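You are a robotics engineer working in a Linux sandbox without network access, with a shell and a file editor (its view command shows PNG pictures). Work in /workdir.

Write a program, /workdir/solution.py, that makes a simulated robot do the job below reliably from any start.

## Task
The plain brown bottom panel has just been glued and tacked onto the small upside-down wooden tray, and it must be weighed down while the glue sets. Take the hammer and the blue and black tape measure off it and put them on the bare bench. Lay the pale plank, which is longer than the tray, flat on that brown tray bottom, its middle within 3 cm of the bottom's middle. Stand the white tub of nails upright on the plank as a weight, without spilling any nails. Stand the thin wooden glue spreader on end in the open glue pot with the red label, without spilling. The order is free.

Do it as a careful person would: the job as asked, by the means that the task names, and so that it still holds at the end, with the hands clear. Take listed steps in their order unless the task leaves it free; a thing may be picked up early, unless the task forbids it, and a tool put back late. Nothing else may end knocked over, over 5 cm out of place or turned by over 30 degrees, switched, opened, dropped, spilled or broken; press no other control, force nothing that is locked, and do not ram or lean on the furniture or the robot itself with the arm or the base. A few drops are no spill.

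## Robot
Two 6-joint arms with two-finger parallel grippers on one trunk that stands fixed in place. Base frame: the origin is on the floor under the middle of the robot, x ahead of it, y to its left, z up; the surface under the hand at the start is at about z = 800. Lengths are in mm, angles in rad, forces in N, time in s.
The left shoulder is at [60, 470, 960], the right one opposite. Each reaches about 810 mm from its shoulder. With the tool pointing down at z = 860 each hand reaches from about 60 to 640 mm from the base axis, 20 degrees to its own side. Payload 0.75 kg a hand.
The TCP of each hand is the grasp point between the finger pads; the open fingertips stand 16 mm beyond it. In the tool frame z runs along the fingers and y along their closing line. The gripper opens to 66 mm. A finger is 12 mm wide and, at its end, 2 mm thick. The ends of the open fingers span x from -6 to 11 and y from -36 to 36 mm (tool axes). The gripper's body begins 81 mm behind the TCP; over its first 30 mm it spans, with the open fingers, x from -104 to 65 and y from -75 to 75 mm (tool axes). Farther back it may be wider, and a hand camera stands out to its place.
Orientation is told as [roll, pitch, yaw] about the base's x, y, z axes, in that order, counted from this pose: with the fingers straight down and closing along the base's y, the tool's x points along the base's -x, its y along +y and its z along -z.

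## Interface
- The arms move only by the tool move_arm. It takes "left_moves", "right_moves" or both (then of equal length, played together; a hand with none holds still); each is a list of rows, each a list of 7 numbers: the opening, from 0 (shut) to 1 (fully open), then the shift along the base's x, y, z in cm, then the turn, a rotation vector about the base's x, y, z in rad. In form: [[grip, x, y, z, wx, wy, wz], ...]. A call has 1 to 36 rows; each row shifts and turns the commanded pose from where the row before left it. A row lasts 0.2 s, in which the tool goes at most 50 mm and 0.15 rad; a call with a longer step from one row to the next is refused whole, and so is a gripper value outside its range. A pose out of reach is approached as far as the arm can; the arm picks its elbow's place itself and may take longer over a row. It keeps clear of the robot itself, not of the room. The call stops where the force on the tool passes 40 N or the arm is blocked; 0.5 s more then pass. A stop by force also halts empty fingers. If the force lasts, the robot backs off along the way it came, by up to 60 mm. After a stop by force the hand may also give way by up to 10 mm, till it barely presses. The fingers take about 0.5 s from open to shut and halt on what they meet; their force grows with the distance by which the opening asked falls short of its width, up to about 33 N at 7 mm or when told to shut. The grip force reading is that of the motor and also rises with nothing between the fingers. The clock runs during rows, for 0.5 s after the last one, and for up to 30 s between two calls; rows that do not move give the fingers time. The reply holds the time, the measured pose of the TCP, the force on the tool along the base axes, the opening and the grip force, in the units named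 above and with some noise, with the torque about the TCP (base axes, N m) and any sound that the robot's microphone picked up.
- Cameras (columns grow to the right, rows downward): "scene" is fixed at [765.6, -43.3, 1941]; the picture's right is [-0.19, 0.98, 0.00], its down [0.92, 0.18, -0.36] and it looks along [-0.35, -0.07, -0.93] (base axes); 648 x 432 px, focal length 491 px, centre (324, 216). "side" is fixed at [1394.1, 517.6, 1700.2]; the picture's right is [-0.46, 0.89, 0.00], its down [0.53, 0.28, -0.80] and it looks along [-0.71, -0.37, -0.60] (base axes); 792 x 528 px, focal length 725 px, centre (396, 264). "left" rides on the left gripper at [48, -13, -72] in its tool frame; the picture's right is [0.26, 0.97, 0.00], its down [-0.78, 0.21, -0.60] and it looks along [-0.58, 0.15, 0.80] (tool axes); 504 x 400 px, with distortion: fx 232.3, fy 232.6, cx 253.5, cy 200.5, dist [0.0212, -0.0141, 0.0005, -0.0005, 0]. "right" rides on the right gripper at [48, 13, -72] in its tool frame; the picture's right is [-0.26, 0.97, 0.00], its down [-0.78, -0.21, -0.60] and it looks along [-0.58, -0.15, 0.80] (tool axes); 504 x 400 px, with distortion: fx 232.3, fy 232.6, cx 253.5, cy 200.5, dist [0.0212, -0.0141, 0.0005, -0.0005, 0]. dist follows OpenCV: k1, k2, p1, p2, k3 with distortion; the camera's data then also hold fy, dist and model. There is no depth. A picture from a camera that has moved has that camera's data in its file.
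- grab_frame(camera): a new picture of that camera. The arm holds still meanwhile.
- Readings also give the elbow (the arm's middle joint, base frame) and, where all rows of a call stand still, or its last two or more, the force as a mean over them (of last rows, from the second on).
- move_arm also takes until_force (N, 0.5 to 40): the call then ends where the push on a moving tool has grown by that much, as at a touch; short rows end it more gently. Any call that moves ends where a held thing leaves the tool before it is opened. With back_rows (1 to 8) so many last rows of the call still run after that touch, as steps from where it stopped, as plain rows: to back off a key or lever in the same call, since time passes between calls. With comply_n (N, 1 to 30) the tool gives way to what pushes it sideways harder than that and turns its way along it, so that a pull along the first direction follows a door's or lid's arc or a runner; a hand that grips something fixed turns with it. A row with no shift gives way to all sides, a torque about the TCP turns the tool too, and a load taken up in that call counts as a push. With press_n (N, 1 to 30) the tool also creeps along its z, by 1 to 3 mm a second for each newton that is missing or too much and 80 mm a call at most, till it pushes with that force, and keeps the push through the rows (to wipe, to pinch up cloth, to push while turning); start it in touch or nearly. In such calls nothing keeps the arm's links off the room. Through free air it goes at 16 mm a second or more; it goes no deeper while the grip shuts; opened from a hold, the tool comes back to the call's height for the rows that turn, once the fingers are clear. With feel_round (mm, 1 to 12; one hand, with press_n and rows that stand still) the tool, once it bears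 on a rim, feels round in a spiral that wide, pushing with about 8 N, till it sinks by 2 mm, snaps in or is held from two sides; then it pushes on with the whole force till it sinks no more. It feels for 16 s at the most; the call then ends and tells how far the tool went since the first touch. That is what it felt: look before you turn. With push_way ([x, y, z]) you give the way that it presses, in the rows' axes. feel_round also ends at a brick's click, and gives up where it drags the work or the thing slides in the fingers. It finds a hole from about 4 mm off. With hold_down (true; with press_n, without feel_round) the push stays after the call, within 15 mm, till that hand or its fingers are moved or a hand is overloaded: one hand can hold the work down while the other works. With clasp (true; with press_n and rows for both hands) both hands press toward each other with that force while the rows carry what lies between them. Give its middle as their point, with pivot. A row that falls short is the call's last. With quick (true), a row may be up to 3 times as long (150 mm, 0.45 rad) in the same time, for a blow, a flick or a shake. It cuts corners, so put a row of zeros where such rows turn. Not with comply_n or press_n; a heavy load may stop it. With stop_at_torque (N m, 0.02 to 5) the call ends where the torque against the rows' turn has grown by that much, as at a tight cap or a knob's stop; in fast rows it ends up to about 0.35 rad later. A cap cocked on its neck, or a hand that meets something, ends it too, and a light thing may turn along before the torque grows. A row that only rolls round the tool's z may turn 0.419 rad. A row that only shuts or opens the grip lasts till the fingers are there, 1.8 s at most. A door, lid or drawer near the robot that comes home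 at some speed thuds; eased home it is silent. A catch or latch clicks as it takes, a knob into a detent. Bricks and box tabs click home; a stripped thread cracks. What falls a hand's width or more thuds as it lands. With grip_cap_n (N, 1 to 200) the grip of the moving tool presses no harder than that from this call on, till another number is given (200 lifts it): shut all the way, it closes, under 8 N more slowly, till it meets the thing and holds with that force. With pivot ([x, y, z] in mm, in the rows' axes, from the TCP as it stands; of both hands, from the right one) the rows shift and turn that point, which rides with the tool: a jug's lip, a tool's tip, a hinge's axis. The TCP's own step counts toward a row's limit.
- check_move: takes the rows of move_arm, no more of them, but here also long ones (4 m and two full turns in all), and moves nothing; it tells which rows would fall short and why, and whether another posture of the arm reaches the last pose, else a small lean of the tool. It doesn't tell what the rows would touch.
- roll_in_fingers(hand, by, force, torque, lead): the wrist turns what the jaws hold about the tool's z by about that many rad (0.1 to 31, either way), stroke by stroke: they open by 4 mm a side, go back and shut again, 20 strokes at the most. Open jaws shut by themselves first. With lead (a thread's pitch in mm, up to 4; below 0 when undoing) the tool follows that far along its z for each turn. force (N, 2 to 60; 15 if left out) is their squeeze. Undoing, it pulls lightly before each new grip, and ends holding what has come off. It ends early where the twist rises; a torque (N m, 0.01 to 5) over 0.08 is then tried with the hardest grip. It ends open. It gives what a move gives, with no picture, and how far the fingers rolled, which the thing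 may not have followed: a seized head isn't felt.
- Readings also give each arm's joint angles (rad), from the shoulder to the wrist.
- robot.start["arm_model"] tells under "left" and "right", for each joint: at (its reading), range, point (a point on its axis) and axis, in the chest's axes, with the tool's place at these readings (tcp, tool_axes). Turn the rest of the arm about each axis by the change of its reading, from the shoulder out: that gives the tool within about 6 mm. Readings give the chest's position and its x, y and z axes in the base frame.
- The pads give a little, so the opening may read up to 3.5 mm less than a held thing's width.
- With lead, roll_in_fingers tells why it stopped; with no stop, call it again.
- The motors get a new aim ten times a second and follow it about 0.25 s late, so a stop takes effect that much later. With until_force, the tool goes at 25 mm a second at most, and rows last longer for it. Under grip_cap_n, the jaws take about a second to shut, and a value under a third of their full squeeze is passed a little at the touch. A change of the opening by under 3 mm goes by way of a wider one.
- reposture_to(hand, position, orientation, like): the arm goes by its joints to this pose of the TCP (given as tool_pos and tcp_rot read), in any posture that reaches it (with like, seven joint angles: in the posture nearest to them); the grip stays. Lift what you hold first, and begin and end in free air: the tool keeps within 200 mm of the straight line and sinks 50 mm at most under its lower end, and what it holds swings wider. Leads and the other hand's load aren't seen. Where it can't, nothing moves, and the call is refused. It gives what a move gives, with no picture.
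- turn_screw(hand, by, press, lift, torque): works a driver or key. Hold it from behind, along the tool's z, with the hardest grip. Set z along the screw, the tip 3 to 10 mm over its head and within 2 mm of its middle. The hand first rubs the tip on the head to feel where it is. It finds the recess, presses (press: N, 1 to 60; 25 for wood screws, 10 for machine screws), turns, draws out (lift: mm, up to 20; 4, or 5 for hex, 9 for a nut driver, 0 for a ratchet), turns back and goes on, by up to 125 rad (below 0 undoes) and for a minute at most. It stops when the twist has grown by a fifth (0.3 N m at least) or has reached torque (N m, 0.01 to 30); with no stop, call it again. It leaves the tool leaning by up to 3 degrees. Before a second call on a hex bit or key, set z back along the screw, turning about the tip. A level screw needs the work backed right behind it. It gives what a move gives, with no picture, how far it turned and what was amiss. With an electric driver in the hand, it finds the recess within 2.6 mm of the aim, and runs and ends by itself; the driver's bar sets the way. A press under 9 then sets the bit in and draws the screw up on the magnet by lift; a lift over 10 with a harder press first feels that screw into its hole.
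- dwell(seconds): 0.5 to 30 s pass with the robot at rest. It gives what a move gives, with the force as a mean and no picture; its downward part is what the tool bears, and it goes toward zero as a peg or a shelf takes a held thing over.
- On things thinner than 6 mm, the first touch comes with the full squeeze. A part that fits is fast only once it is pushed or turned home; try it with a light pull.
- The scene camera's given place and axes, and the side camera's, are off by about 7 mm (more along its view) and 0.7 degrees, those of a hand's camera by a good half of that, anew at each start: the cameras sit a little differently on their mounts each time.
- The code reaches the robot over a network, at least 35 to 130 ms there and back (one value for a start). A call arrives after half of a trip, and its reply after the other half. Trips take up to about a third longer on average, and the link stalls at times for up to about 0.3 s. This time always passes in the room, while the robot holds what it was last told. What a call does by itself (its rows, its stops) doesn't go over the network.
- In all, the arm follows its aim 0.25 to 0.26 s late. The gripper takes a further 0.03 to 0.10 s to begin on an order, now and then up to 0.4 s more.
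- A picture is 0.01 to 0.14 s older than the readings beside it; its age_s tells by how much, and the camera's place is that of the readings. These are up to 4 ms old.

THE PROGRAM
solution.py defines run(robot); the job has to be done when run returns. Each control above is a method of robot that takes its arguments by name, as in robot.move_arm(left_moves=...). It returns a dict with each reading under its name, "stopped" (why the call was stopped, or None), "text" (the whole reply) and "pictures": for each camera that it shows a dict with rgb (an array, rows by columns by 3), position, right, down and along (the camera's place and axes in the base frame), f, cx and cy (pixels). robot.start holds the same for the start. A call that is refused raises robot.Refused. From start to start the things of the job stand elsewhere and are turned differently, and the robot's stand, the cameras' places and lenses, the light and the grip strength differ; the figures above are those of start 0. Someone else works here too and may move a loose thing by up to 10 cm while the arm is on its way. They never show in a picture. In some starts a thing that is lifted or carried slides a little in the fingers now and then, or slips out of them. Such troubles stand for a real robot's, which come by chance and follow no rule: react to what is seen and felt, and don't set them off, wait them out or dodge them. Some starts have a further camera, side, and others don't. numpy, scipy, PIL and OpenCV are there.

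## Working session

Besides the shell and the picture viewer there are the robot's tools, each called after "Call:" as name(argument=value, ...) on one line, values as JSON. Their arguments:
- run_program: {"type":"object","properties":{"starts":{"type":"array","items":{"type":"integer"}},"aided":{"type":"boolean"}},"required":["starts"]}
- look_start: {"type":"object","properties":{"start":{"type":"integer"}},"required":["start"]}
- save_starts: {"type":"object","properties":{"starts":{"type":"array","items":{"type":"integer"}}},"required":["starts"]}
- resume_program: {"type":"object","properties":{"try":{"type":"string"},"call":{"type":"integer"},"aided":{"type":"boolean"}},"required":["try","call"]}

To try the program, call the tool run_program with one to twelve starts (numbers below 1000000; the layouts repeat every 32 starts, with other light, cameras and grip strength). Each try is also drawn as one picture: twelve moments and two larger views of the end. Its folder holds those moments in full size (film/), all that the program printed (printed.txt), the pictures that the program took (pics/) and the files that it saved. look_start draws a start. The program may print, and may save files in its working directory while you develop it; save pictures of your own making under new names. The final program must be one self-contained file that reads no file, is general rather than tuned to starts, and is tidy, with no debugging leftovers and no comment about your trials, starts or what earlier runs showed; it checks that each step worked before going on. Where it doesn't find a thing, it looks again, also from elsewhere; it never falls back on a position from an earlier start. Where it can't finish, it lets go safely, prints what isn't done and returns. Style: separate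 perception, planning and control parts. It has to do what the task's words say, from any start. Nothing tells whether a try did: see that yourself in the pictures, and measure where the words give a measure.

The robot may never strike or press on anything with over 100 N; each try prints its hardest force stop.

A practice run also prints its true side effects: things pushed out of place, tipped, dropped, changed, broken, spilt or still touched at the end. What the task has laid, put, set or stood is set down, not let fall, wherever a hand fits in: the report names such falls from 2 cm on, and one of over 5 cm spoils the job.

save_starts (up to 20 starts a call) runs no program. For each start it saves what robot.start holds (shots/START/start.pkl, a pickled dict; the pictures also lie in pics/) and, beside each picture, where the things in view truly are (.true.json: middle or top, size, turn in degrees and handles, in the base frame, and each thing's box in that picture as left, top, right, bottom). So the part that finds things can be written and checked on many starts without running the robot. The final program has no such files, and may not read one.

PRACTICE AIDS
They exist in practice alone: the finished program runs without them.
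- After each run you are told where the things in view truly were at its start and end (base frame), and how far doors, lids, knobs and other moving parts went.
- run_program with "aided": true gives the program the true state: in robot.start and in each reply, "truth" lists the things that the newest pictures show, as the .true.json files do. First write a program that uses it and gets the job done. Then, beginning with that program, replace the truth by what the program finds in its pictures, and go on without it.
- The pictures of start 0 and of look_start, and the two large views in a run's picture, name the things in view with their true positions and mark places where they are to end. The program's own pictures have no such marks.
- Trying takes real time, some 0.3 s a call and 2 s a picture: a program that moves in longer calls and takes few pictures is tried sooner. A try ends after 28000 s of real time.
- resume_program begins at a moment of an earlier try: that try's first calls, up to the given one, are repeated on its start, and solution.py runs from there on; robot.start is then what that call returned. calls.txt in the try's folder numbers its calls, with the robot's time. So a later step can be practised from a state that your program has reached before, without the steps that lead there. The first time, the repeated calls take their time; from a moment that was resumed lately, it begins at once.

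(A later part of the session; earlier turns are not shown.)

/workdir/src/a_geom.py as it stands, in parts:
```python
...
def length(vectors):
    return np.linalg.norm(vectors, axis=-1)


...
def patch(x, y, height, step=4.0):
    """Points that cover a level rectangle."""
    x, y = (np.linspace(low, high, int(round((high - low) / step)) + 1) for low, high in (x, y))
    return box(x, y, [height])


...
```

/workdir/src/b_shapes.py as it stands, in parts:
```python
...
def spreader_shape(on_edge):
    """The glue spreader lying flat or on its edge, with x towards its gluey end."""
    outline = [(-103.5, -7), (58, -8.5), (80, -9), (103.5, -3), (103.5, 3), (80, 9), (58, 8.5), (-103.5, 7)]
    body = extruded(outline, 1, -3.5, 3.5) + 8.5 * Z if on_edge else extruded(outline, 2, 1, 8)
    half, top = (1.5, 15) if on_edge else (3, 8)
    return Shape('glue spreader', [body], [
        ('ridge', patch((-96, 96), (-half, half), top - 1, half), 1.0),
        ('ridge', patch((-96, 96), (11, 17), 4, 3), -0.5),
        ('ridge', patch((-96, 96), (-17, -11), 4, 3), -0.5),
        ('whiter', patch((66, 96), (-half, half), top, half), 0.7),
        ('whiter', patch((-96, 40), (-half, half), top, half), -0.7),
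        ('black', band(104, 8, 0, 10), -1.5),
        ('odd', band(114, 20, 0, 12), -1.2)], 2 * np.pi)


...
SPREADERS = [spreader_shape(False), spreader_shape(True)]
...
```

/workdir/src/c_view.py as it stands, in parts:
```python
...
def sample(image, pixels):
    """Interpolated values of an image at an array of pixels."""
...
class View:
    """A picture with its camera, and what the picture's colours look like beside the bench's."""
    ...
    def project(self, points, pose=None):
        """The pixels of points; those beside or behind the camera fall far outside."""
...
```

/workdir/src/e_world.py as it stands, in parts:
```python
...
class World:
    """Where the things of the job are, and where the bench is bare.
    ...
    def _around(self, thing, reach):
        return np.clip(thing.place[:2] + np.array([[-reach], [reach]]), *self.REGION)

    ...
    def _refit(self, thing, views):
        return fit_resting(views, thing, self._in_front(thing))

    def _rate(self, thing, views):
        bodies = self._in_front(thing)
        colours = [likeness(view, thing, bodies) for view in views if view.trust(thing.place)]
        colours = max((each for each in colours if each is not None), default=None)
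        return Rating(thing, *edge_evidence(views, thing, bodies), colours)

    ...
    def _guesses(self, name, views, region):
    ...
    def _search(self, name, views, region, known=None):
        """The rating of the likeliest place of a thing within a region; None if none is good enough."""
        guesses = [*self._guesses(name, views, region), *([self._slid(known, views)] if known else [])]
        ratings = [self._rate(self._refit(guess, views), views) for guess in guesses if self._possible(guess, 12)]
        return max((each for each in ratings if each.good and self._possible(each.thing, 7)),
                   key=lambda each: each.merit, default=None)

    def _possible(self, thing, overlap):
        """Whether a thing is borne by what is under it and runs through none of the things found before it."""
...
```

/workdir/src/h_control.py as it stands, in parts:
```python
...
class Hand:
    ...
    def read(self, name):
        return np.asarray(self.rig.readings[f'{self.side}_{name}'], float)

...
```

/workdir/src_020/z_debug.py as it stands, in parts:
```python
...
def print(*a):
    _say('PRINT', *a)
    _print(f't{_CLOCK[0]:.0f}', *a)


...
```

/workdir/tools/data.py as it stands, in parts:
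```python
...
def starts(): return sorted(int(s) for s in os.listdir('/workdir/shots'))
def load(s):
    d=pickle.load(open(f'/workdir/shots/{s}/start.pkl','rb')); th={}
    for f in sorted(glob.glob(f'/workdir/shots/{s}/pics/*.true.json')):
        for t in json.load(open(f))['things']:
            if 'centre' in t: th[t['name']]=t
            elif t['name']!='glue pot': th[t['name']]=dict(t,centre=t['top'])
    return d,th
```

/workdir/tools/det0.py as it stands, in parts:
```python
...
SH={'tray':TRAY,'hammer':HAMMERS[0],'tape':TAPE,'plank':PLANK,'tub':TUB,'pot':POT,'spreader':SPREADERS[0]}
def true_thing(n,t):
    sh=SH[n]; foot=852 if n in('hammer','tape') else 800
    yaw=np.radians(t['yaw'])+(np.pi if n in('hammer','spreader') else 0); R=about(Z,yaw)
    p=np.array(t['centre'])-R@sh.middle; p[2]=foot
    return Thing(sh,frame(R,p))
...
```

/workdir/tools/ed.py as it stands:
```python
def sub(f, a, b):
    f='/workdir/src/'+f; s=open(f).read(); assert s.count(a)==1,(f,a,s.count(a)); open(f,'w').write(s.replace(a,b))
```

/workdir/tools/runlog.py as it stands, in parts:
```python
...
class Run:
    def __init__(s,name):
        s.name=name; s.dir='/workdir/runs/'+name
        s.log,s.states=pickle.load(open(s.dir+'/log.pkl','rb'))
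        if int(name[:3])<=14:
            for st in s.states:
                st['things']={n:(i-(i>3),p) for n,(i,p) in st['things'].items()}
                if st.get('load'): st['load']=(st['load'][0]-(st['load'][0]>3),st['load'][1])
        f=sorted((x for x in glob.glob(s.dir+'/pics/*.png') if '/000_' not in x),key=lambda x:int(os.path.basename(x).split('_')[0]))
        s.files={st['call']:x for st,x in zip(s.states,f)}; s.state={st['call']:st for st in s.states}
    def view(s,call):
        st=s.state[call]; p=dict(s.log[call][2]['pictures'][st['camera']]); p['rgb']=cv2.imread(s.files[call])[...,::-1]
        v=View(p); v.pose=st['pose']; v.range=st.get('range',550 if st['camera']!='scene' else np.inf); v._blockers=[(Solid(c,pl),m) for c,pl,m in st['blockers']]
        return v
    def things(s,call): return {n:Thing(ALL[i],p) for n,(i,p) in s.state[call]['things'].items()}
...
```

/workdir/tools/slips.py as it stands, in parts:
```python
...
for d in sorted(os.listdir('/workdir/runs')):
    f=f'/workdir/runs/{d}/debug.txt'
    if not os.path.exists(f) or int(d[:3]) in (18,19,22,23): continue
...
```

```bash
cd /workdir/tools && export OMP_NUM_THREADS=1; python3 - <<'EOF'
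s=open('runlog.py').read()
a=s.index("        if int(name[:3])<=14:"); b=s.index("        f=sorted(")
s=s[:a]+'''        k=int(name[:3]); M=[0,1,2,3,6,6,7,8,9,11] if k<=14 else [0,1,2,3,6,7,8,9,11] if k<=23 else [0,1,2,3,4,5,6,7,8,9,11] if k<=25 else range(12)
        for st in s.states:
            st['things']={n:(M[i],p) for n,(i,p) in st['things'].items()}
            if st.get('load'): st['load']=(M[st['load'][0]],st['load'][1])
'''+s[b:]
open('runlog.py','w').write(s)
EOF
cat > shp0.py <<'EOF'
"""which shape the scene view picks over the saved starts"""
from runlog import *
def one(s):
    d,th=load(s); v=View(d['pictures']['scene']); out=[]
    dark=cv2.morphologyEx((v.rgb.max(2)<100).astype(np.uint8),cv2.MORPH_OPEN,np.ones((5,5)))
    n_,lab,st,_=cv2.connectedComponentsWithStats(dark); arm=(st[lab,4]>2500)&(lab>0); arm=cv2.dilate(arm.astype(np.uint8),np.ones((9,9))).astype(np.float32)
    T={SH[n].name:true_thing(n,th[NAMES[n]]) for n in SH if NAMES[n] in th}; w=World()
    if 'tray' not in T: return out
    w.things['tray']=T['tray']; r=w._search('tray',[v],w._around(T['tray'],60))
    if r: w.things['tray']=r.thing
    for n in ('tape measure','glue spreader'):
        if n not in T: continue
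        tt=T[n]
        if sample(arm,v.project(tt.skin)).mean()>0.03: continue
        R=[w._rate(w._refit(g,[v]),[v]) for g in w._guesses(n,[v],w._around(tt,130)) if w._possible(g,12)]
        R=[r for r in R if r.colours is not None and w._possible(r.thing,7) and length(r.thing.middle-tt.middle)<60]
        m=lambda own:max((r.merit for r in R if (r.thing.shape is tt.shape)==own),default=-.2)
        out.append((s,n,m(True),m(False)))
    return out
if __name__=='__main__':
    res=sum(Pool(2).map(one,starts()),[]); pc=lambda a:' '.join(f'{100*x:4.0f}' for x in np.percentile(a,[0,5,50,95,100]))
    for n in ('tape measure','glue spreader'):
        a=np.array([(r[0],r[2],r[3]) for r in res if r[1]==n]); print(n,len(a),pc(a[:,1]),'|',pc(a[:,2]),'| diff',pc(a[:,1]-a[:,2]),a[a[:,1]<a[:,2],0])
EOF
time python3 shp0.py
```

```text
tape measure 83   26   38   67   79   82 |   -2    8   21   35   47 | diff    1   25   45   60   65 []
glue spreader 78   12   53   76   99  102 |  -41   65   86   96   98 | diff  -53  -35   -5   18   83 [     0.      2.      3.      5.      7.      8.     10.     16.     19.     21.     22.     25.     30.     33.     38.     39.     42.     46.     47.     49.     50.     53.     56.
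     58.   1020.   1021.   1022.   1025.   1029.   1030.   1031.   1034.   1035. 500017. 500018. 500019. 500021. 500022. 500027. 500028. 500029. 500030. 500032. 500034.]
real	0m46.599s
user	1m22.749s
sys	0m1.968s
```

```bash
cd /workdir/tools && export OMP_NUM_THREADS=1; python3 - <<'EOF'
from ed import sub
sub('b_shapes.py','''    half, top = (1.5, 15) if on_edge else (3, 8)
''','''    top = 15 if on_edge else 8
''')
sub('b_shapes.py',"patch((-96, 96), (-half, half), top - 1, half)","patch((-96, 96), (-3, 3), top - 1, 3)")
sub('b_shapes.py',"patch((66, 96), (-half, half), top, half)","patch((66, 96), (-3, 3), top, 3)")
sub('b_shapes.py',"patch((-96, 40), (-half, half), top, half)","patch((-96, 40), (-3, 3), top, 3)")
EOF
python3 shp0.py | tail -2; python3 - <<'EOF'
from runlog import *
for name in ('025_start141','025_start143','025_start144','021_start130','021_start131','021_start132','021_start133','021_start134'):
    r=Run(name); L=open(r.dir+'/debug.txt').read().split('\n'); num=lambda l:int(l[1:].split()[0])
    c0=([num(l) for l in L if 'FORCED DROP glue' in l] or [0])[0]
    c1=[num(l) for l in L if 'PLAN glue' in l and num(l)>c0][0]
    w=World(); S=[s['call'] for s in r.states]; w.things=r.things([c for c in S if c>c1][0])
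    sets=[[[c for c in S if c<=c1 and r.state[c]['camera']=='scene'][-1]],[c for c in S if c>c1][:2],[c for c in S if c>c1][2:4]]
    out=[]
    for cs in sets:
        vs=[r.view(c) for c in cs]
        R=[w._rate(w._refit(g,vs),vs) for g in w._guesses('glue spreader',vs,w._around(w.things['glue spreader'],60))]
        out.append([(lambda x:x and (int(100*x.edges),int(100*x.colours),int(100*x.merit),x.good))(max((x for x in R if x.thing.shape is sh and x.colours is not None),key=lambda x:x.merit,default=None)) for sh in SPREADERS])
    print(name,str(out).replace('np.True_','T').replace('np.False_','F'))
EOF
```

```text
glue spreader 78   12   53   76   99  102 |  -31   63   86   95   99 | diff  -51  -34   -4   18   73 [     0.      2.      3.      5.      7.      8.     10.     16.     19.     21.     22.     25.     30.     33.     38.     39.     46.     47.     49.     50.     53.     56.     58.
   1020.   1021.   1022.   1025.   1029.   1030.   1031.   1034.   1035. 500017. 500018. 500019. 500021. 500022. 500027. 500028. 500029. 500030. 500032. 500034.]
025_start141 [[(52, 78, 31, T), (99, 110, 94, T)], [(58, 53, 18, T), (99, 107, 73, T)], [(54, 41, 14, F), (99, 97, 85, T)]]
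025_start143 [[(54, 65, 26, T), (92, 73, 69, T)], [(44, 19, -3, F), (94, 66, 40, T)], [(48, 14, -2, F), (99, 70, 35, T)]]
025_start144 [[(54, 22, 5, F), (80, 57, 49, T)], [(61, 22, 13, F), (84, 67, 64, T)], [(52, 15, 0, F), (95, 68, 70, T)]]
021_start130 [[(99, 104, 92, T), (95, 105, 88, T)], [(93, 99, 113, T), (90, 83, 103, T)], [(83, 109, 144, T), (86, 104, 145, T)]]
021_start131 [[(93, 90, 78, T), (92, 89, 77, T)], [(83, 137, 82, T), (86, 135, 83, T)], [(54, 122, 40, T), (69, 84, 56, T)]]
021_start132 [[(71, 97, 60, T), (89, 97, 78, T)], [(63, 105, 106, T), (85, 112, 153, T)], [(69, 108, 93, T), (83, 100, 107, T)]]
021_start133 [[(70, 102, 61, T), (98, 105, 91, T)], [(73, 109, 114, T), (91, 101, 141, T)], [(72, 109, 115, T), (85, 102, 126, T)]]
021_start134 [[(95, 120, 96, T), (94, 122, 95, T)], [(81, 113, 71, T), (69, 116, 62, T)], [(71, 101, 56, T), (64, 109, 49, T)]]
```

```bash
cd /workdir && wc -l src/* && ls tools && cat src/a_geom.py src/b_shapes.py
```

```text
   192 src/a_geom.py
   165 src/b_shapes.py
   295 src/c_view.py
   126 src/d_hand_view.py
   237 src/e_world.py
   116 src/f_arm.py
   390 src/g_plan.py
   222 src/h_control.py
   214 src/i_job.py
   113 src/z_debug.py
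  2070 total
build.py
crops.py
data.py
dbg.sh
det0.py
det1.py
drop_head.py
ed.py
feat0.py
fing.py
fing2.py
fing3.py
gp1.py
ham0.py
hyp0.py
hyp1.py
hyp2.py
inpot0.py
lag.py
meas.py
meas2.py
meas3.py
mont.py
over.py
plan0.py
reg0.py
reg1.py
resume_head.py
runlog.py
shp0.py
slack.py
slides.py
slips.py
stretch.py
summ.py
summ2.py
swing0.py
swing1.py
track1.py
world0.py
"""Weigh down a freshly glued tray bottom, and stand the glue spreader in its pot.

The hammer and the tape measure go from the tray to the bare bench, the plank onto the tray,
the nail tub onto the plank and the spreader into the glue pot.

Perception   finds each thing by its colours and fits its outline. All places are given in the
             frame of the scene camera's picture of the bench; the hand cameras are tied into
             that frame by the bench's own texture, which also shows where a hand truly is.
Planning     chooses the arm, the grasp, the place and clear paths from shape models.
Control      moves the soft arms in closed loop, and checks every grasp and every setting down.
Job          looks at the bench, does the next open step, and looks again.

Lengths are in mm and angles in rad; a pose is a 4 x 4 matrix.
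"""
from collections import Counter
from functools import partial
from itertools import islice, product
from typing import Callable, NamedTuple

import cv2
import numpy as np
from scipy import fft
from scipy.ndimage import gaussian_filter
from scipy.optimize import least_squares, linprog
from scipy.spatial import ConvexHull
from scipy.spatial.transform import Rotation

# ======================================================================================
# Geometry
# ======================================================================================

X, Y, Z = np.eye(3)
TOOL_DOWN = np.diag([-1.0, 1.0, -1.0])
BENCH = 800.0
STEP_SCALE = np.array([1, 1, 1, 0.004, 0.004, 0.004])


def turn(vector):
    """Rotation matrices of one or many rotation vectors."""
    vector = np.asarray(vector, float)
    return Rotation.from_rotvec(vector.reshape(-1, 3)).as_matrix().reshape(*vector.shape, 3)


def about(axis, angle):
    return turn(np.multiply.outer(angle, axis))


def frame(rotation=np.eye(3), origin=(0.0, 0.0, 0.0)):
    """One or many poses from rotations and origins."""
    rotation, origin = np.asarray(rotation), np.asarray(origin)
    pose = np.zeros((*np.broadcast_shapes(rotation.shape[:-2], origin.shape[:-1]), 4, 4))
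    pose[..., :3, :3], pose[..., :3, 3], pose[..., 3, 3] = rotation, origin, 1
    return pose


def shift(vector):
    return frame(origin=vector)


def raised(poses, height):
    return shift(height * Z) @ poses


def backed(poses, distance):
    return poses @ shift(-distance * Z)


def drawn_up(poses, distance):
    """Tool poses moved the steepest way up that stays between the finger pads."""
    way = Z - poses[..., :3, 1] * poses[..., 2, 1, None]
    return shift(distance * way / length(way)[..., None]) @ poses


def inverse(pose):
    rotation = np.swapaxes(pose[..., :3, :3], -1, -2)
    return frame(rotation, -(rotation @ pose[..., :3, 3:])[..., 0])


def apply(pose, points):
    """A list of points, carried by one pose or by each of many."""
    return np.asarray(points, float) @ np.swapaxes(pose[..., :3, :3], -1, -2) + pose[..., None, :3, 3]


def difference(start, end):
    """The shift and the turn, in base axes, that lead from one pose to another."""
    rotation = end[..., :3, :3] @ np.swapaxes(start[..., :3, :3], -1, -2)
    vector = Rotation.from_matrix(rotation.reshape(-1, 3, 3)).as_rotvec().reshape(rotation.shape[:-1])
    return np.concatenate([end[..., :3, 3] - start[..., :3, 3], vector], -1)


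def moved(pose, step):
    """A pose shifted, and turned about its own origin, in base axes."""
    step = np.asarray(step, float)
    return frame(turn(step[..., 3:]) @ pose[..., :3, :3], pose[..., :3, 3] + step[..., :3])


def blend(start, end, count):
    """Poses along the straight way from start to end, both included."""
    return moved(start, np.outer(np.linspace(0, 1, count), difference(start, end)))


def heading(pose):
    return np.arctan2(pose[..., 1, 0], pose[..., 0, 0])


def wrapped(angle, period=2 * np.pi):
    return (angle + period / 2) % period - period / 2


def length(vectors):
    return np.linalg.norm(vectors, axis=-1)


def ramp(values, zero, one):
    return np.clip((values - zero) / (one - zero), 0, 1)


def box(x, y, z):
    return np.array(list(product(x, y, z)), float)


def circle(radius, height, count=36):
    angles = np.linspace(0, 2 * np.pi, count, endpoint=False)
    return np.c_[radius * np.cos(angles), radius * np.sin(angles), np.full(count, float(height))]


def rectangle(half_x, half_y, height):
    return np.array([(half_x * i, half_y * j, height) for i, j in ((1, 1), (-1, 1), (-1, -1), (1, -1))], float)


def patch(x, y, height, step=4.0):
    """Points that cover a level rectangle."""
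    x, y = (np.linspace(low, high, int(round((high - low) / step)) + 1) for low, high in (x, y))
    return box(x, y, [height])


def band(half_x, half_y, height, width):
    """Points that cover a level strip round a rectangle."""
    points = patch((-half_x - width, half_x + width), (-half_y - width, half_y + width), height)
    return points[(np.abs(points[:, 0]) >= half_x) | (np.abs(points[:, 1]) >= half_y)]


def ring(inner, outer, height):
    points = patch((-outer, outer), (-outer, outer), height, 3.0)
    radius = length(points[:, :2])
    return points[(radius >= inner) & (radius <= outer)]


class Solid:
    """A convex body."""

    def __init__(self, corners, planes=None):
        self.corners = np.asarray(corners, float)
        self.planes = np.unique(ConvexHull(corners).equations.round(4), axis=0) if planes is None else planes
        self.low, self.high = self.corners.min(0), self.corners.max(0)

    def at(self, pose):
        return Solid(apply(pose, self.corners), self.planes @ inverse(pose))

    def distance(self, points):
        """About how far points lie outside the body; below zero inside it."""
        points = np.asarray(points, float)
        result = length(np.maximum(np.maximum(self.low - points, points - self.high), 0))
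        near = result < 40
        faces = (points[near] @ self.planes[:, :3].T + self.planes[:, 3]).max(-1)
        result[near] = np.where(result[near] > 0, np.maximum(faces, result[near]), faces)
        return result

    def top_at(self, points):
        """The height of the body's upper side over or under each point; 0 beside the body."""
        upper = self.planes[self.planes[:, 2] > 0.01]
        heights = ((points[:, :2] @ upper[:, :2].T + upper[:, 3]) / -upper[:, 2]).min(1)
        return np.where(self.distance(np.c_[points[:, :2], heights]) < 2, heights, 0)

    def hides(self, points, eye, margin):
        """Whether the body, grown by the margin, stands between each point and the eye."""
        depth = points @ self.planes[:, :3].T + self.planes[:, 3] - margin
        slope = (eye - points) @ self.planes[:, :3].T
        crossing = -depth / np.where(np.abs(slope) < 1e-9, 1e-9, slope)
        enters = np.where(slope < 0, crossing, 0).max(1)
        leaves = np.where(slope >= 0, crossing, 1).min(1)
        return np.maximum(enters, 0) < np.minimum(leaves, 1)

    def skin(self, step):
        """Points spread along the body's edges and over its faces."""
        points = []
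        for triangle in self.corners[ConvexHull(self.corners).simplices]:
            count = int(length(triangle - np.roll(triangle, 1, 0)).max() / step * 2) + 1
            weights = [(i, j, count - i - j) for i in range(count + 1) for j in range(count + 1 - i)]
            points.append(np.array(weights) @ triangle / count)
        points = np.concatenate([self.corners, *points])
        return points[np.unique(np.round(points / step), axis=0, return_index=True)[1]]
from a_geom import *


# ======================================================================================
# Models of the things and of the gripper
# ======================================================================================

class Shape:
    """A kind of thing as it rests. Its origin lies in its foot, x runs along it and z up.

    bodies    convex parts
    marks     (look, points, weight): how level parts of it and of its surroundings look
    period    the turn about z after which it looks the same; 0 if it is round
    rims      closed lines that show as edges from above
    labels    marks on its sides
    balance   the x of its centre of mass
    """

    def __init__(self, name, bodies, marks, period, rims=(), labels=(), balance=0.0):
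        self.name, self.marks, self.period, self.rims, self.labels = name, marks, period, rims, labels
        self.balance = balance
        self.bodies = [Solid(corners) for corners in bodies]
        self.corners = np.concatenate(bodies)
        self.skin = np.concatenate([body.skin(16) for body in self.bodies])
        self.middle = (self.corners.min(0) + self.corners.max(0)) / 2
        self.height = self.corners[:, 2].max()
        self.radius = length(self.corners[:, :2]).max()


class Thing:
    """A shape in a pose."""

    def __init__(self, shape, pose):
        self.shape, self.pose = shape, pose
        self.name = shape.name
        self.place = pose[:3, 3]
        self.bodies = [body.at(pose) for body in shape.bodies]
        self.middle = apply(pose, [shape.middle])[0]
        self.top = max(body.high[2] for body in self.bodies)
        self.leans = pose[2, 2] < 0.9995

    @property
    def skin(self):
        return apply(self.pose, self.shape.skin)

    def apart(self, other):
        """How far the thing is from where another one of its kind is, turning counted in."""
        if other.shape is not self.shape:
            return np.inf
        turned = wrapped(heading(other.pose) - heading(self.pose), self.shape.period) if self.shape.period else 0
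        return length(other.middle - self.middle) + abs(turned) * length(self.shape.corners - self.shape.middle).max() / 2

    def levelled(self):
        """The thing turned level about its middle."""
        return Thing(self.shape, frame(about(Z, heading(self.pose)), self.middle) @ shift(-self.shape.middle))

    def overlaps(self, other):
        return self.covers(other.skin, 3).any()

    def covers(self, points, margin=0.0):
        """Whether points lie over or under the thing's bounding rectangle."""
        local = apply(inverse(self.pose), points)[..., :2]
        corners = self.shape.corners[:, :2]
        return ((local > corners.min(0) - margin) & (local < corners.max(0) + margin)).all(-1)


def extruded(outline, axis, low, high):
    return np.concatenate([np.insert(np.array(outline, float), axis, end, axis=1) for end in (low, high)])


def hammer_shape(side):
    head = [(-10.5, -40), (10.5, -40), (10.5, 22), (1.5, 56), (-1.5, 56), (-10.5, 22)]
    handle = [(-13.5, 7), (-8, 1), (8, 1), (13.5, 7), (13.5, 16), (8, 22), (-8, 22), (-13.5, 16)]
    mirror = np.array([1, side, 1])
    return Shape('hammer', [extruded(head, 2, 1, 22) * mirror, extruded(handle, 0, 11, 208)], [
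        ('steel', patch((-6, 6), (-26, 34), 22) * mirror, 0.51),
        ('steel', box((-7, 7), (-36, -33, -30), [22]) * mirror, 0.24),
        ('steel', box((-8, 8), (46, 49, 52), [22]) * mirror, -0.3),
        ('steel', patch((20, 200), (-9, 9), 22), -0.6),
        ('steel', patch((-32, -22), (-34, 34), 12), -0.6),
        ('brown', patch((160, 202), (-8, 8), 22), 0.3)], 2 * np.pi, balance=26)


def toppled_tape_shape(side):
    """The tape measure on its side, with x towards its crown; on side 1 its belt clip is up."""
    outline = [(-33.5, -32), (-30, -36), (-18, -36), (-3.5, -35), (9.5, -33), (18.5, -28.5), (26, -21), (31, -12),
               (33.5, 0), (33.5, 9), (32, 18), (25, 27), (15.5, 31), (2.5, 34), (-13.5, 36), (-31, 36), (-33.5, 32.5)]
    mirror = np.array([1, side, 1])
    return Shape('tape measure', [extruded(outline, 2, 2, 29) * mirror], [
        ('blue', box((-8, 0, 8), (-23, -19, 15, 19), [30]) * mirror, 0.6),
        ('blue', patch((-12, 20), (-8, 6), 31) * mirror, -0.2 * side),
        ('black', box((-29, -25, -21), (-31, -27, 27, 31), [29]), 0.5),
        ('black', ring(48, 56, 15), -1.0)], 2 * np.pi)


def spreader_shape(on_edge):
    """The glue spreader lying flat or on its edge, with x towards its gluey end."""
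    outline = [(-103.5, -7), (58, -8.5), (80, -9), (103.5, -3), (103.5, 3), (80, 9), (58, 8.5), (-103.5, 7)]
    body = extruded(outline, 1, -3.5, 3.5) + 8.5 * Z if on_edge else extruded(outline, 2, 1, 8)
    top = 15 if on_edge else 8
    return Shape('glue spreader', [body], [
        ('ridge', patch((-96, 96), (-3, 3), top - 1, 3), 1.0),
        ('ridge', patch((-96, 96), (11, 17), 4, 3), -0.5),
        ('ridge', patch((-96, 96), (-17, -11), 4, 3), -0.5),
        ('whiter', patch((66, 96), (-3, 3), top, 3), 0.7),
        ('whiter', patch((-96, 40), (-3, 3), top, 3), -0.7),
        ('black', band(104, 8, 0, 10), -1.5),
        ('odd', band(114, 20, 0, 12), -1.2)], 2 * np.pi)


TAPE_OUTLINE = [(-34, 0), (34, 0)] + [(34 * np.cos(a), 33 + 34 * np.sin(a)) for a in np.linspace(0, np.pi, 11)]
TUB_RIM, TUB_WALL, TUB_SLOPE = 72.0, 67.5, 0.22
POT_FLOOR = 5.0

TRAY = Shape('tray', [box((-118.5, 118.5), (-75.5, 75.5), (0, 52))], [
    ('brown', patch((-112, 112), (-69, 69), 52), 1.2),
    ('brown', band(136, 93, 26, 12), -1.8)], np.pi, [rectangle(118.5, 75.5, 52)])
PLANK = Shape('plank', [box((-171.5, 171.5), (-27, 27), (0, 20))], [
    ('pale', patch((-166, 166), (-21, 21), 20), 1.0),
    ('pale', band(177, 33, 20, 8), -1.0)], np.pi, [rectangle(171.5, 27, 20)])
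HAMMERS = [hammer_shape(1), hammer_shape(-1)]
TAPE = Shape('tape measure', [extruded(TAPE_OUTLINE, 1, -17, 17)], [
    ('black', patch((-28, 28), (-12, 12), 45), 0.9),
    ('blue', patch((-28, 28), (-18, 18), 45), 0.5),
    ('black', band(44, 34, 33, 8), -1.0)], np.pi)
TOPPLED_TAPES = [toppled_tape_shape(1), toppled_tape_shape(-1)]
TUB = Shape('nail tub', [np.r_[circle(55, 0), circle(TUB_RIM, 51), circle(TUB_RIM, 54)]], [
    ('grey', ring(0, 68, 54), 0.7),
    ('rough', ring(0, 32, 22), 0.3),
    ('grey', ring(82, 92, 54), -0.8)], 0, [circle(TUB_RIM, 53)])
POT = Shape('glue pot', [np.r_[circle(34.5, 0), circle(35.5, 116)]], [
    ('grey', ring(0, 30, 116), 0.6),
    ('line', circle(34.5, 116, 72), 1.2),
    ('line', ring(39, 44, 116), -0.6),
    ('line', ring(0, 30, 116), -0.6),
    ('rough', ring(0, 18, 116), -0.3)], 0, [circle(35, 116)],
    [('red', np.concatenate([circle(37.5, height) for height in range(20, 100, 8)]), 0.5)])
SPREADERS = [spreader_shape(False), spreader_shape(True)]
SPREADER_IN_POT = Shape('glue spreader', [np.r_[circle(32, POT.height, 12), circle(72, 210, 12)]], [], 0)
SHAPES = {'tray': [TRAY], 'plank': [PLANK], 'nail tub': [TUB], 'tape measure': [TAPE, *TOPPLED_TAPES],
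          'hammer': HAMMERS, 'glue pot': [POT], 'glue spreader': SPREADERS}

FULL_OPENING = 66.0
FINGERTIPS, PADS = np.array([(3.4, 0, 16), (3.4, 0, 10)])
FINGER = Solid(np.r_[box((-1.5, 8.3), (0, 2.1), [16]), box((-20, 19), (5, 25), [-36])])
FINGER_ROOT = Solid(np.r_[box((-20, 19), (5, 25), [-36]), box((-24, 31), (3, 25), (-44, -58)),
                          box((-22, 22), (3, 24), [-81])])
PALM = [Solid(box((-28, 35), (-75, 75), (-105, -81))), Solid(box((-30, 30), (-30, 30), (-200, -105))),
        Solid(box((35, 65), (-28, 28), (-100, -66))), Solid(box((-106, -30), (-24, 24), (-140, -90)))]


def finger_bodies(opening):
    """The two fingers in the tool's frame."""
    sides = [frame(np.diag([1.0, side, 1.0]), side * opening / 2 * Y) for side in (1, -1)]
    return [body.at(side) for side in sides for body in (FINGER, FINGER_ROOT)]


FINGER_SKIN = np.r_[FINGER.skin(7), FINGER_ROOT.skin(14)]
PALM_SKIN = np.concatenate([body.skin(20) for body in PALM])
BENCH_TOP = Solid(box((190, 1700), (-1300, 1300), (700, BENCH)))
ROBOT_DECK = Solid(box((-250, 186), (-620, 620), (700, 838)))


def finger_skin(opening):
    return np.concatenate([(FINGER_SKIN + opening / 2 * Y) * (1, side, 1) for side in (1, -1)])
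```

```bash
cd /workdir && cat src/e_world.py
```

```text
from d_hand_view import *


LEAST_SCORE = {'tray': 0.8, 'plank': 1.0, 'nail tub': 1.05, 'tape measure': 0.9, 'hammer': 0.82,
               'glue pot': 0.8, 'glue spreader': 0.85}


class Rating(NamedTuple):
    """What the views say of a thing in a certain place."""
    thing: Thing
    edges: float          # how clearly its outline shows
    weight: float         # how much of its outline is in view, summed over the views
    colours: float        # how well its colours agree; None if they are hidden

    @property
    def surplus(self):
        least = LEAST_SCORE[self.thing.name]
        return self.edges + (least - 0.6 if self.colours is None else self.colours / 2) - least

    @property
    def good(self):
        return self.colours is not None and self.surplus > 0 and self.edges > 0.45 and self.weight > 0.3

    @property
    def doubtful(self):
        return self.surplus < 0.1

    @property
    def merit(self):
        return (self.surplus + 0.25) * self.weight


class World:
    """Where the things of the job are, and where the bench is bare.

    things    the last known place of each thing
    lost      the things that no longer show there
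    fallen    the things that slipped from the hand and have not been set down since
    """

    REGION = np.array([(200, -750), (850, 750)])
    RESTS_ON = {'tape measure': ['tray'], 'hammer': ['tray'], 'plank': ['tray'], 'nail tub': ['plank', 'tray']}
    ROOM_GRID = level_grid((150, -950), (950, 950), 5)

    def __init__(self):
        self.things, self.lost, self.fallen = {}, set(), set()
        self.map = self._room = self._backdrop = None

    def knows(self, *names):
        return all(name in self.things and name not in self.lost for name in names)

    def bodies(self, *but):
        return [body for name, thing in self.things.items() if name not in but for body in thing.bodies]

    def support(self, thing):
        """The thing that another rests on; None for the bench."""
        for base in filter(None, map(self.things.get, self.RESTS_ON.get(thing.name, []))):
            if abs(base.top - thing.place[2]) < 8 and base.covers([thing.middle], 12)[0]:
                return base
        return None

    def gaps_below(self, thing):
        """How far each point of a thing's skin could sink before it meets the bench or another thing."""
        skin = thing.skin
        grounds = [body.top_at(skin) for body in self.bodies(thing.name)]
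        return skin[:, 2] - np.max([np.full(len(skin), BENCH), *grounds], 0)

    def offset(self, name, base):
        """Where a thing's foot is in the frame of the thing that should bear it; None if it rests elsewhere."""
        if not self.knows(name) or base not in self.things or self.support(self.things[name]) is not self.things[base]:
            return None
        return apply(inverse(self.things[base].pose), [self.things[name].place])[0, :2]

    def lies_aside(self, name):
        return self.knows(name) and name not in self.fallen and self.things[name].place[2] < BENCH + 5

    def plank_laid(self):
        offset = self.offset('plank', 'tray')
        return offset is not None and length(offset) < 23 and 'plank' not in self.fallen

    def tub_stands(self):
        offset = self.offset('nail tub', 'plank')
        return offset is not None and (np.abs(offset) < (60, 16)).all() and 'nail tub' not in self.fallen

    def spreader_stands(self):
        return self.knows('glue spreader') and self.things['glue spreader'].shape is SPREADER_IN_POT

    def room(self, points):
        """How far points are from the nearest spot that is not bare bench."""
        return sample(self._room, (points[..., :2] - self.ROOM_GRID[0, 0, :2])[..., ::-1] / 5)

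    def chart(self, scene):
        """Map the bench's speckle and its bare parts from a picture of the scene camera."""
        self.map = BenchMap(scene, self.bodies())
        if not self.spreader_stands():
            self._backdrop = scene
        pixels = scene.project(self.ROOM_GRID)
        foreign = np.maximum(scene.looks['odd'], scene.looks['flat'])
        bare = (smooth(sample(foreign, pixels), 0.8) < 0.5) & scene.frames(pixels)
        bare &= sample(scene.uncovered(self.bodies(), 0), pixels) > 0.5
        self._room = 5 * cv2.distanceTransform(bare.astype(np.uint8), cv2.DIST_L2, 5)

    def put(self, thing):
        """Note that a thing has been set down. The spreader, once let go of in the pot, may lean any way."""
        upended = thing.shape in SPREADERS and thing.top > BENCH + POT.height
        self.things[thing.name] = Thing(SPREADER_IN_POT, self.things['glue pot'].pose) if upended else thing
        self.fallen.discard(thing.name)

    def drop(self, name):
        """Note that a thing has fallen out of the hand: it lies somewhere below where it was."""
        level = self.things[name].levelled()
        self.things[name] = Thing(level.shape, raised(level.pose, -self.gaps_below(level).min()))
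        self.lost.add(name)
        self.fallen.add(name)

    def track(self, names, views, watched=()):
        """Follow known things to where the views show them, and note as lost those that should show and do not.

        Things that are watched are fitted anew and sought nearby even where they seem to be in place.
        """
        for name in SHAPES:
            if name not in names or not self.knows(name) or self.things[name].shape is SPREADER_IN_POT:
                continue
            known = self._rate(self.things[name], views)
            if known.weight < 0.15 or (name not in watched and known.edges > 0.6):
                continue
            known = self._follow(known, views, 0.03 if name in watched else -0.1)
            self.things[name] = known.thing
            if known.edges < 0.42 and known.weight > 0.4:
                self.lost.add(name)

    def check_pot(self, scene):
        """Tell if the spreader is in the pot: then the pot's mouth, and little round it, has changed since it was empty."""
        name, put_in = 'glue spreader', self.spreader_stands()
        if put_in or name in self.lost & self.fallen:
            pot = self.things['glue pot']
            mouth, around = (change(self._backdrop, scene, pot.place + ring(*radii, POT.height))
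                             for radii in ((0, 30), (42, 54)))
            if mouth - around > (0.15 if put_in else 0.35) and around < 0.45:
                self.things[name] = Thing(SPREADER_IN_POT, pot.pose)
                self.lost.discard(name)
            else:
                self.lost.add(name)

    def find(self, names, views, reach):
        """Seek things within a reach of where they last were, or all over the bench if they are yet unseen."""
        for name in (name for name in SHAPES if name in names):
            last = self.things.get(name)
            found = self._search(name, views, self._around(last, reach) if last else self.REGION)
            if found:
                self.things[name] = found.thing
                self.lost.discard(name)
            elif last:
                self.lost.add(name)

    def _around(self, thing, reach):
        return np.clip(thing.place[:2] + np.array([[-reach], [reach]]), *self.REGION)

    def _in_front(self, thing):
        """The bodies that may hide a part of a thing."""
        return [body for body in self.bodies(thing.name, *self.lost) if body.high[2] > thing.place[2] + 3]

    def _refit(self, thing, views):
        return fit_resting(views, thing, self._in_front(thing))

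    def _rate(self, thing, views):
        bodies = self._in_front(thing)
        colours = [likeness(view, thing, bodies) for view in views if view.trust(thing.place)]
        colours = max((each for each in colours if each is not None), default=None)
        return Rating(thing, *edge_evidence(views, thing, bodies), colours)

    def _follow(self, known, views, leniency):
        """The rating of a resting thing after a new fit; or at another place nearby, if that is clearly better."""
        refitted = self._rate(self._refit(known.thing, views), views)
        if refitted.edges > max(known.edges - leniency, 0.55):
            known = refitted
        other = self._search(known.thing.name, views, self._around(known.thing, 130), known.thing)
        better = other and other.merit > known.merit + 0.06 * known.weight
        if better and known.colours is None:
            better = other.edges > known.edges + 0.15
        return other if better and (known.doubtful or other.thing.overlaps(known.thing)) else known

    def _guesses(self, name, views, region):
        supports = [self.things[other] for other in self.RESTS_ON.get(name, []) if other in self.things]
        for view, shape, support in product(views, SHAPES[name], [None] + supports):
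            low, high = np.clip(region, view.eye[:2] - view.range, view.eye[:2] + view.range)
            if support:
                low = np.maximum(low, support.bodies[0].low[:2] - shape.radius / 2)
                high = np.minimum(high, support.bodies[0].high[:2] + shape.radius / 2)
            if (high - low > 6).all():
                for pose in candidates(view, shape, support.top if support else BENCH, low, high, 4):
                    yield Thing(shape, pose)
                    if name in self.fallen and shape.radius > 100:
                        yield from self._propped(Thing(shape, pose), view.eye)

    def _propped(self, seen, eye):
        """The ways in which a long thing may lie across or against others, if from an eye it looks like a level one."""
        for weight in seen.shape.balance + np.array([-22, 22]):
            thing = seen
            for _ in range(3):
                place = eye + (seen.place - eye) * (thing.place[2] - eye[2]) / (seen.place[2] - eye[2])
                thing = self._sunk(Thing(seen.shape, frame(thing.pose[:3, :3], place)), weight)
            if thing.leans or abs(thing.place[2] - seen.place[2]) > 5:
                yield thing

    def _sunk(self, thing, weight):
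        """A thing let down, and tipped a little, till the point of its axis at which its weight acts lies lowest."""
        pivot = apply(thing.pose, [(weight, 0, 0)])[0]
        levers = np.cross(thing.skin - pivot, Z)[:, :2]
        rise, *tip = linprog((1, 0, 0), -np.c_[np.ones(len(levers)), levers], self.gaps_below(thing),
                             bounds=[(None, None), (-0.25, 0.25), (-0.25, 0.25)]).x
        return Thing(thing.shape, frame(turn([*tip, 0]), pivot + rise * Z) @ shift(-pivot) @ thing.pose)

    def _slid(self, thing, views):
        """A long thing, moved along itself to where its ends show best."""
        if thing.shape.radius < 100:
            return thing
        bodies = self._in_front(thing)
        slid = [Thing(thing.shape, thing.pose @ shift(step * X)) for step in sorted(range(-105, 106, 7), key=abs)]
        evidence = np.array([edge_evidence(views, each, bodies) for each in slid])
        return slid[np.argmax((evidence[:, 0] - 0.45) * evidence[:, 1])]

    def _search(self, name, views, region, known=None):
        """The rating of the likeliest place of a thing within a region; None if none is good enough."""
        guesses = [*self._guesses(name, views, region), *([self._slid(known, views)] if known else [])]
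        ratings = [self._rate(self._refit(guess, views), views) for guess in guesses if self._possible(guess, 12)]
        return max((each for each in ratings if each.good and self._possible(each.thing, 7)),
                   key=lambda each: each.merit, default=None)

    def _possible(self, thing, overlap):
        """Whether a thing is borne by what is under it and runs through none of the things found before it."""
        earlier = filter(self.knows, list(SHAPES)[:list(SHAPES).index(thing.name)])
        if any(body.distance(thing.skin).min() < -overlap for name in earlier for body in self.things[name].bodies):
            return False
        if thing.name in self.fallen:
            return self.gaps_below(thing).min() < overlap
        return thing.place[2] < BENCH + 5 or self.support(thing) is not None
```

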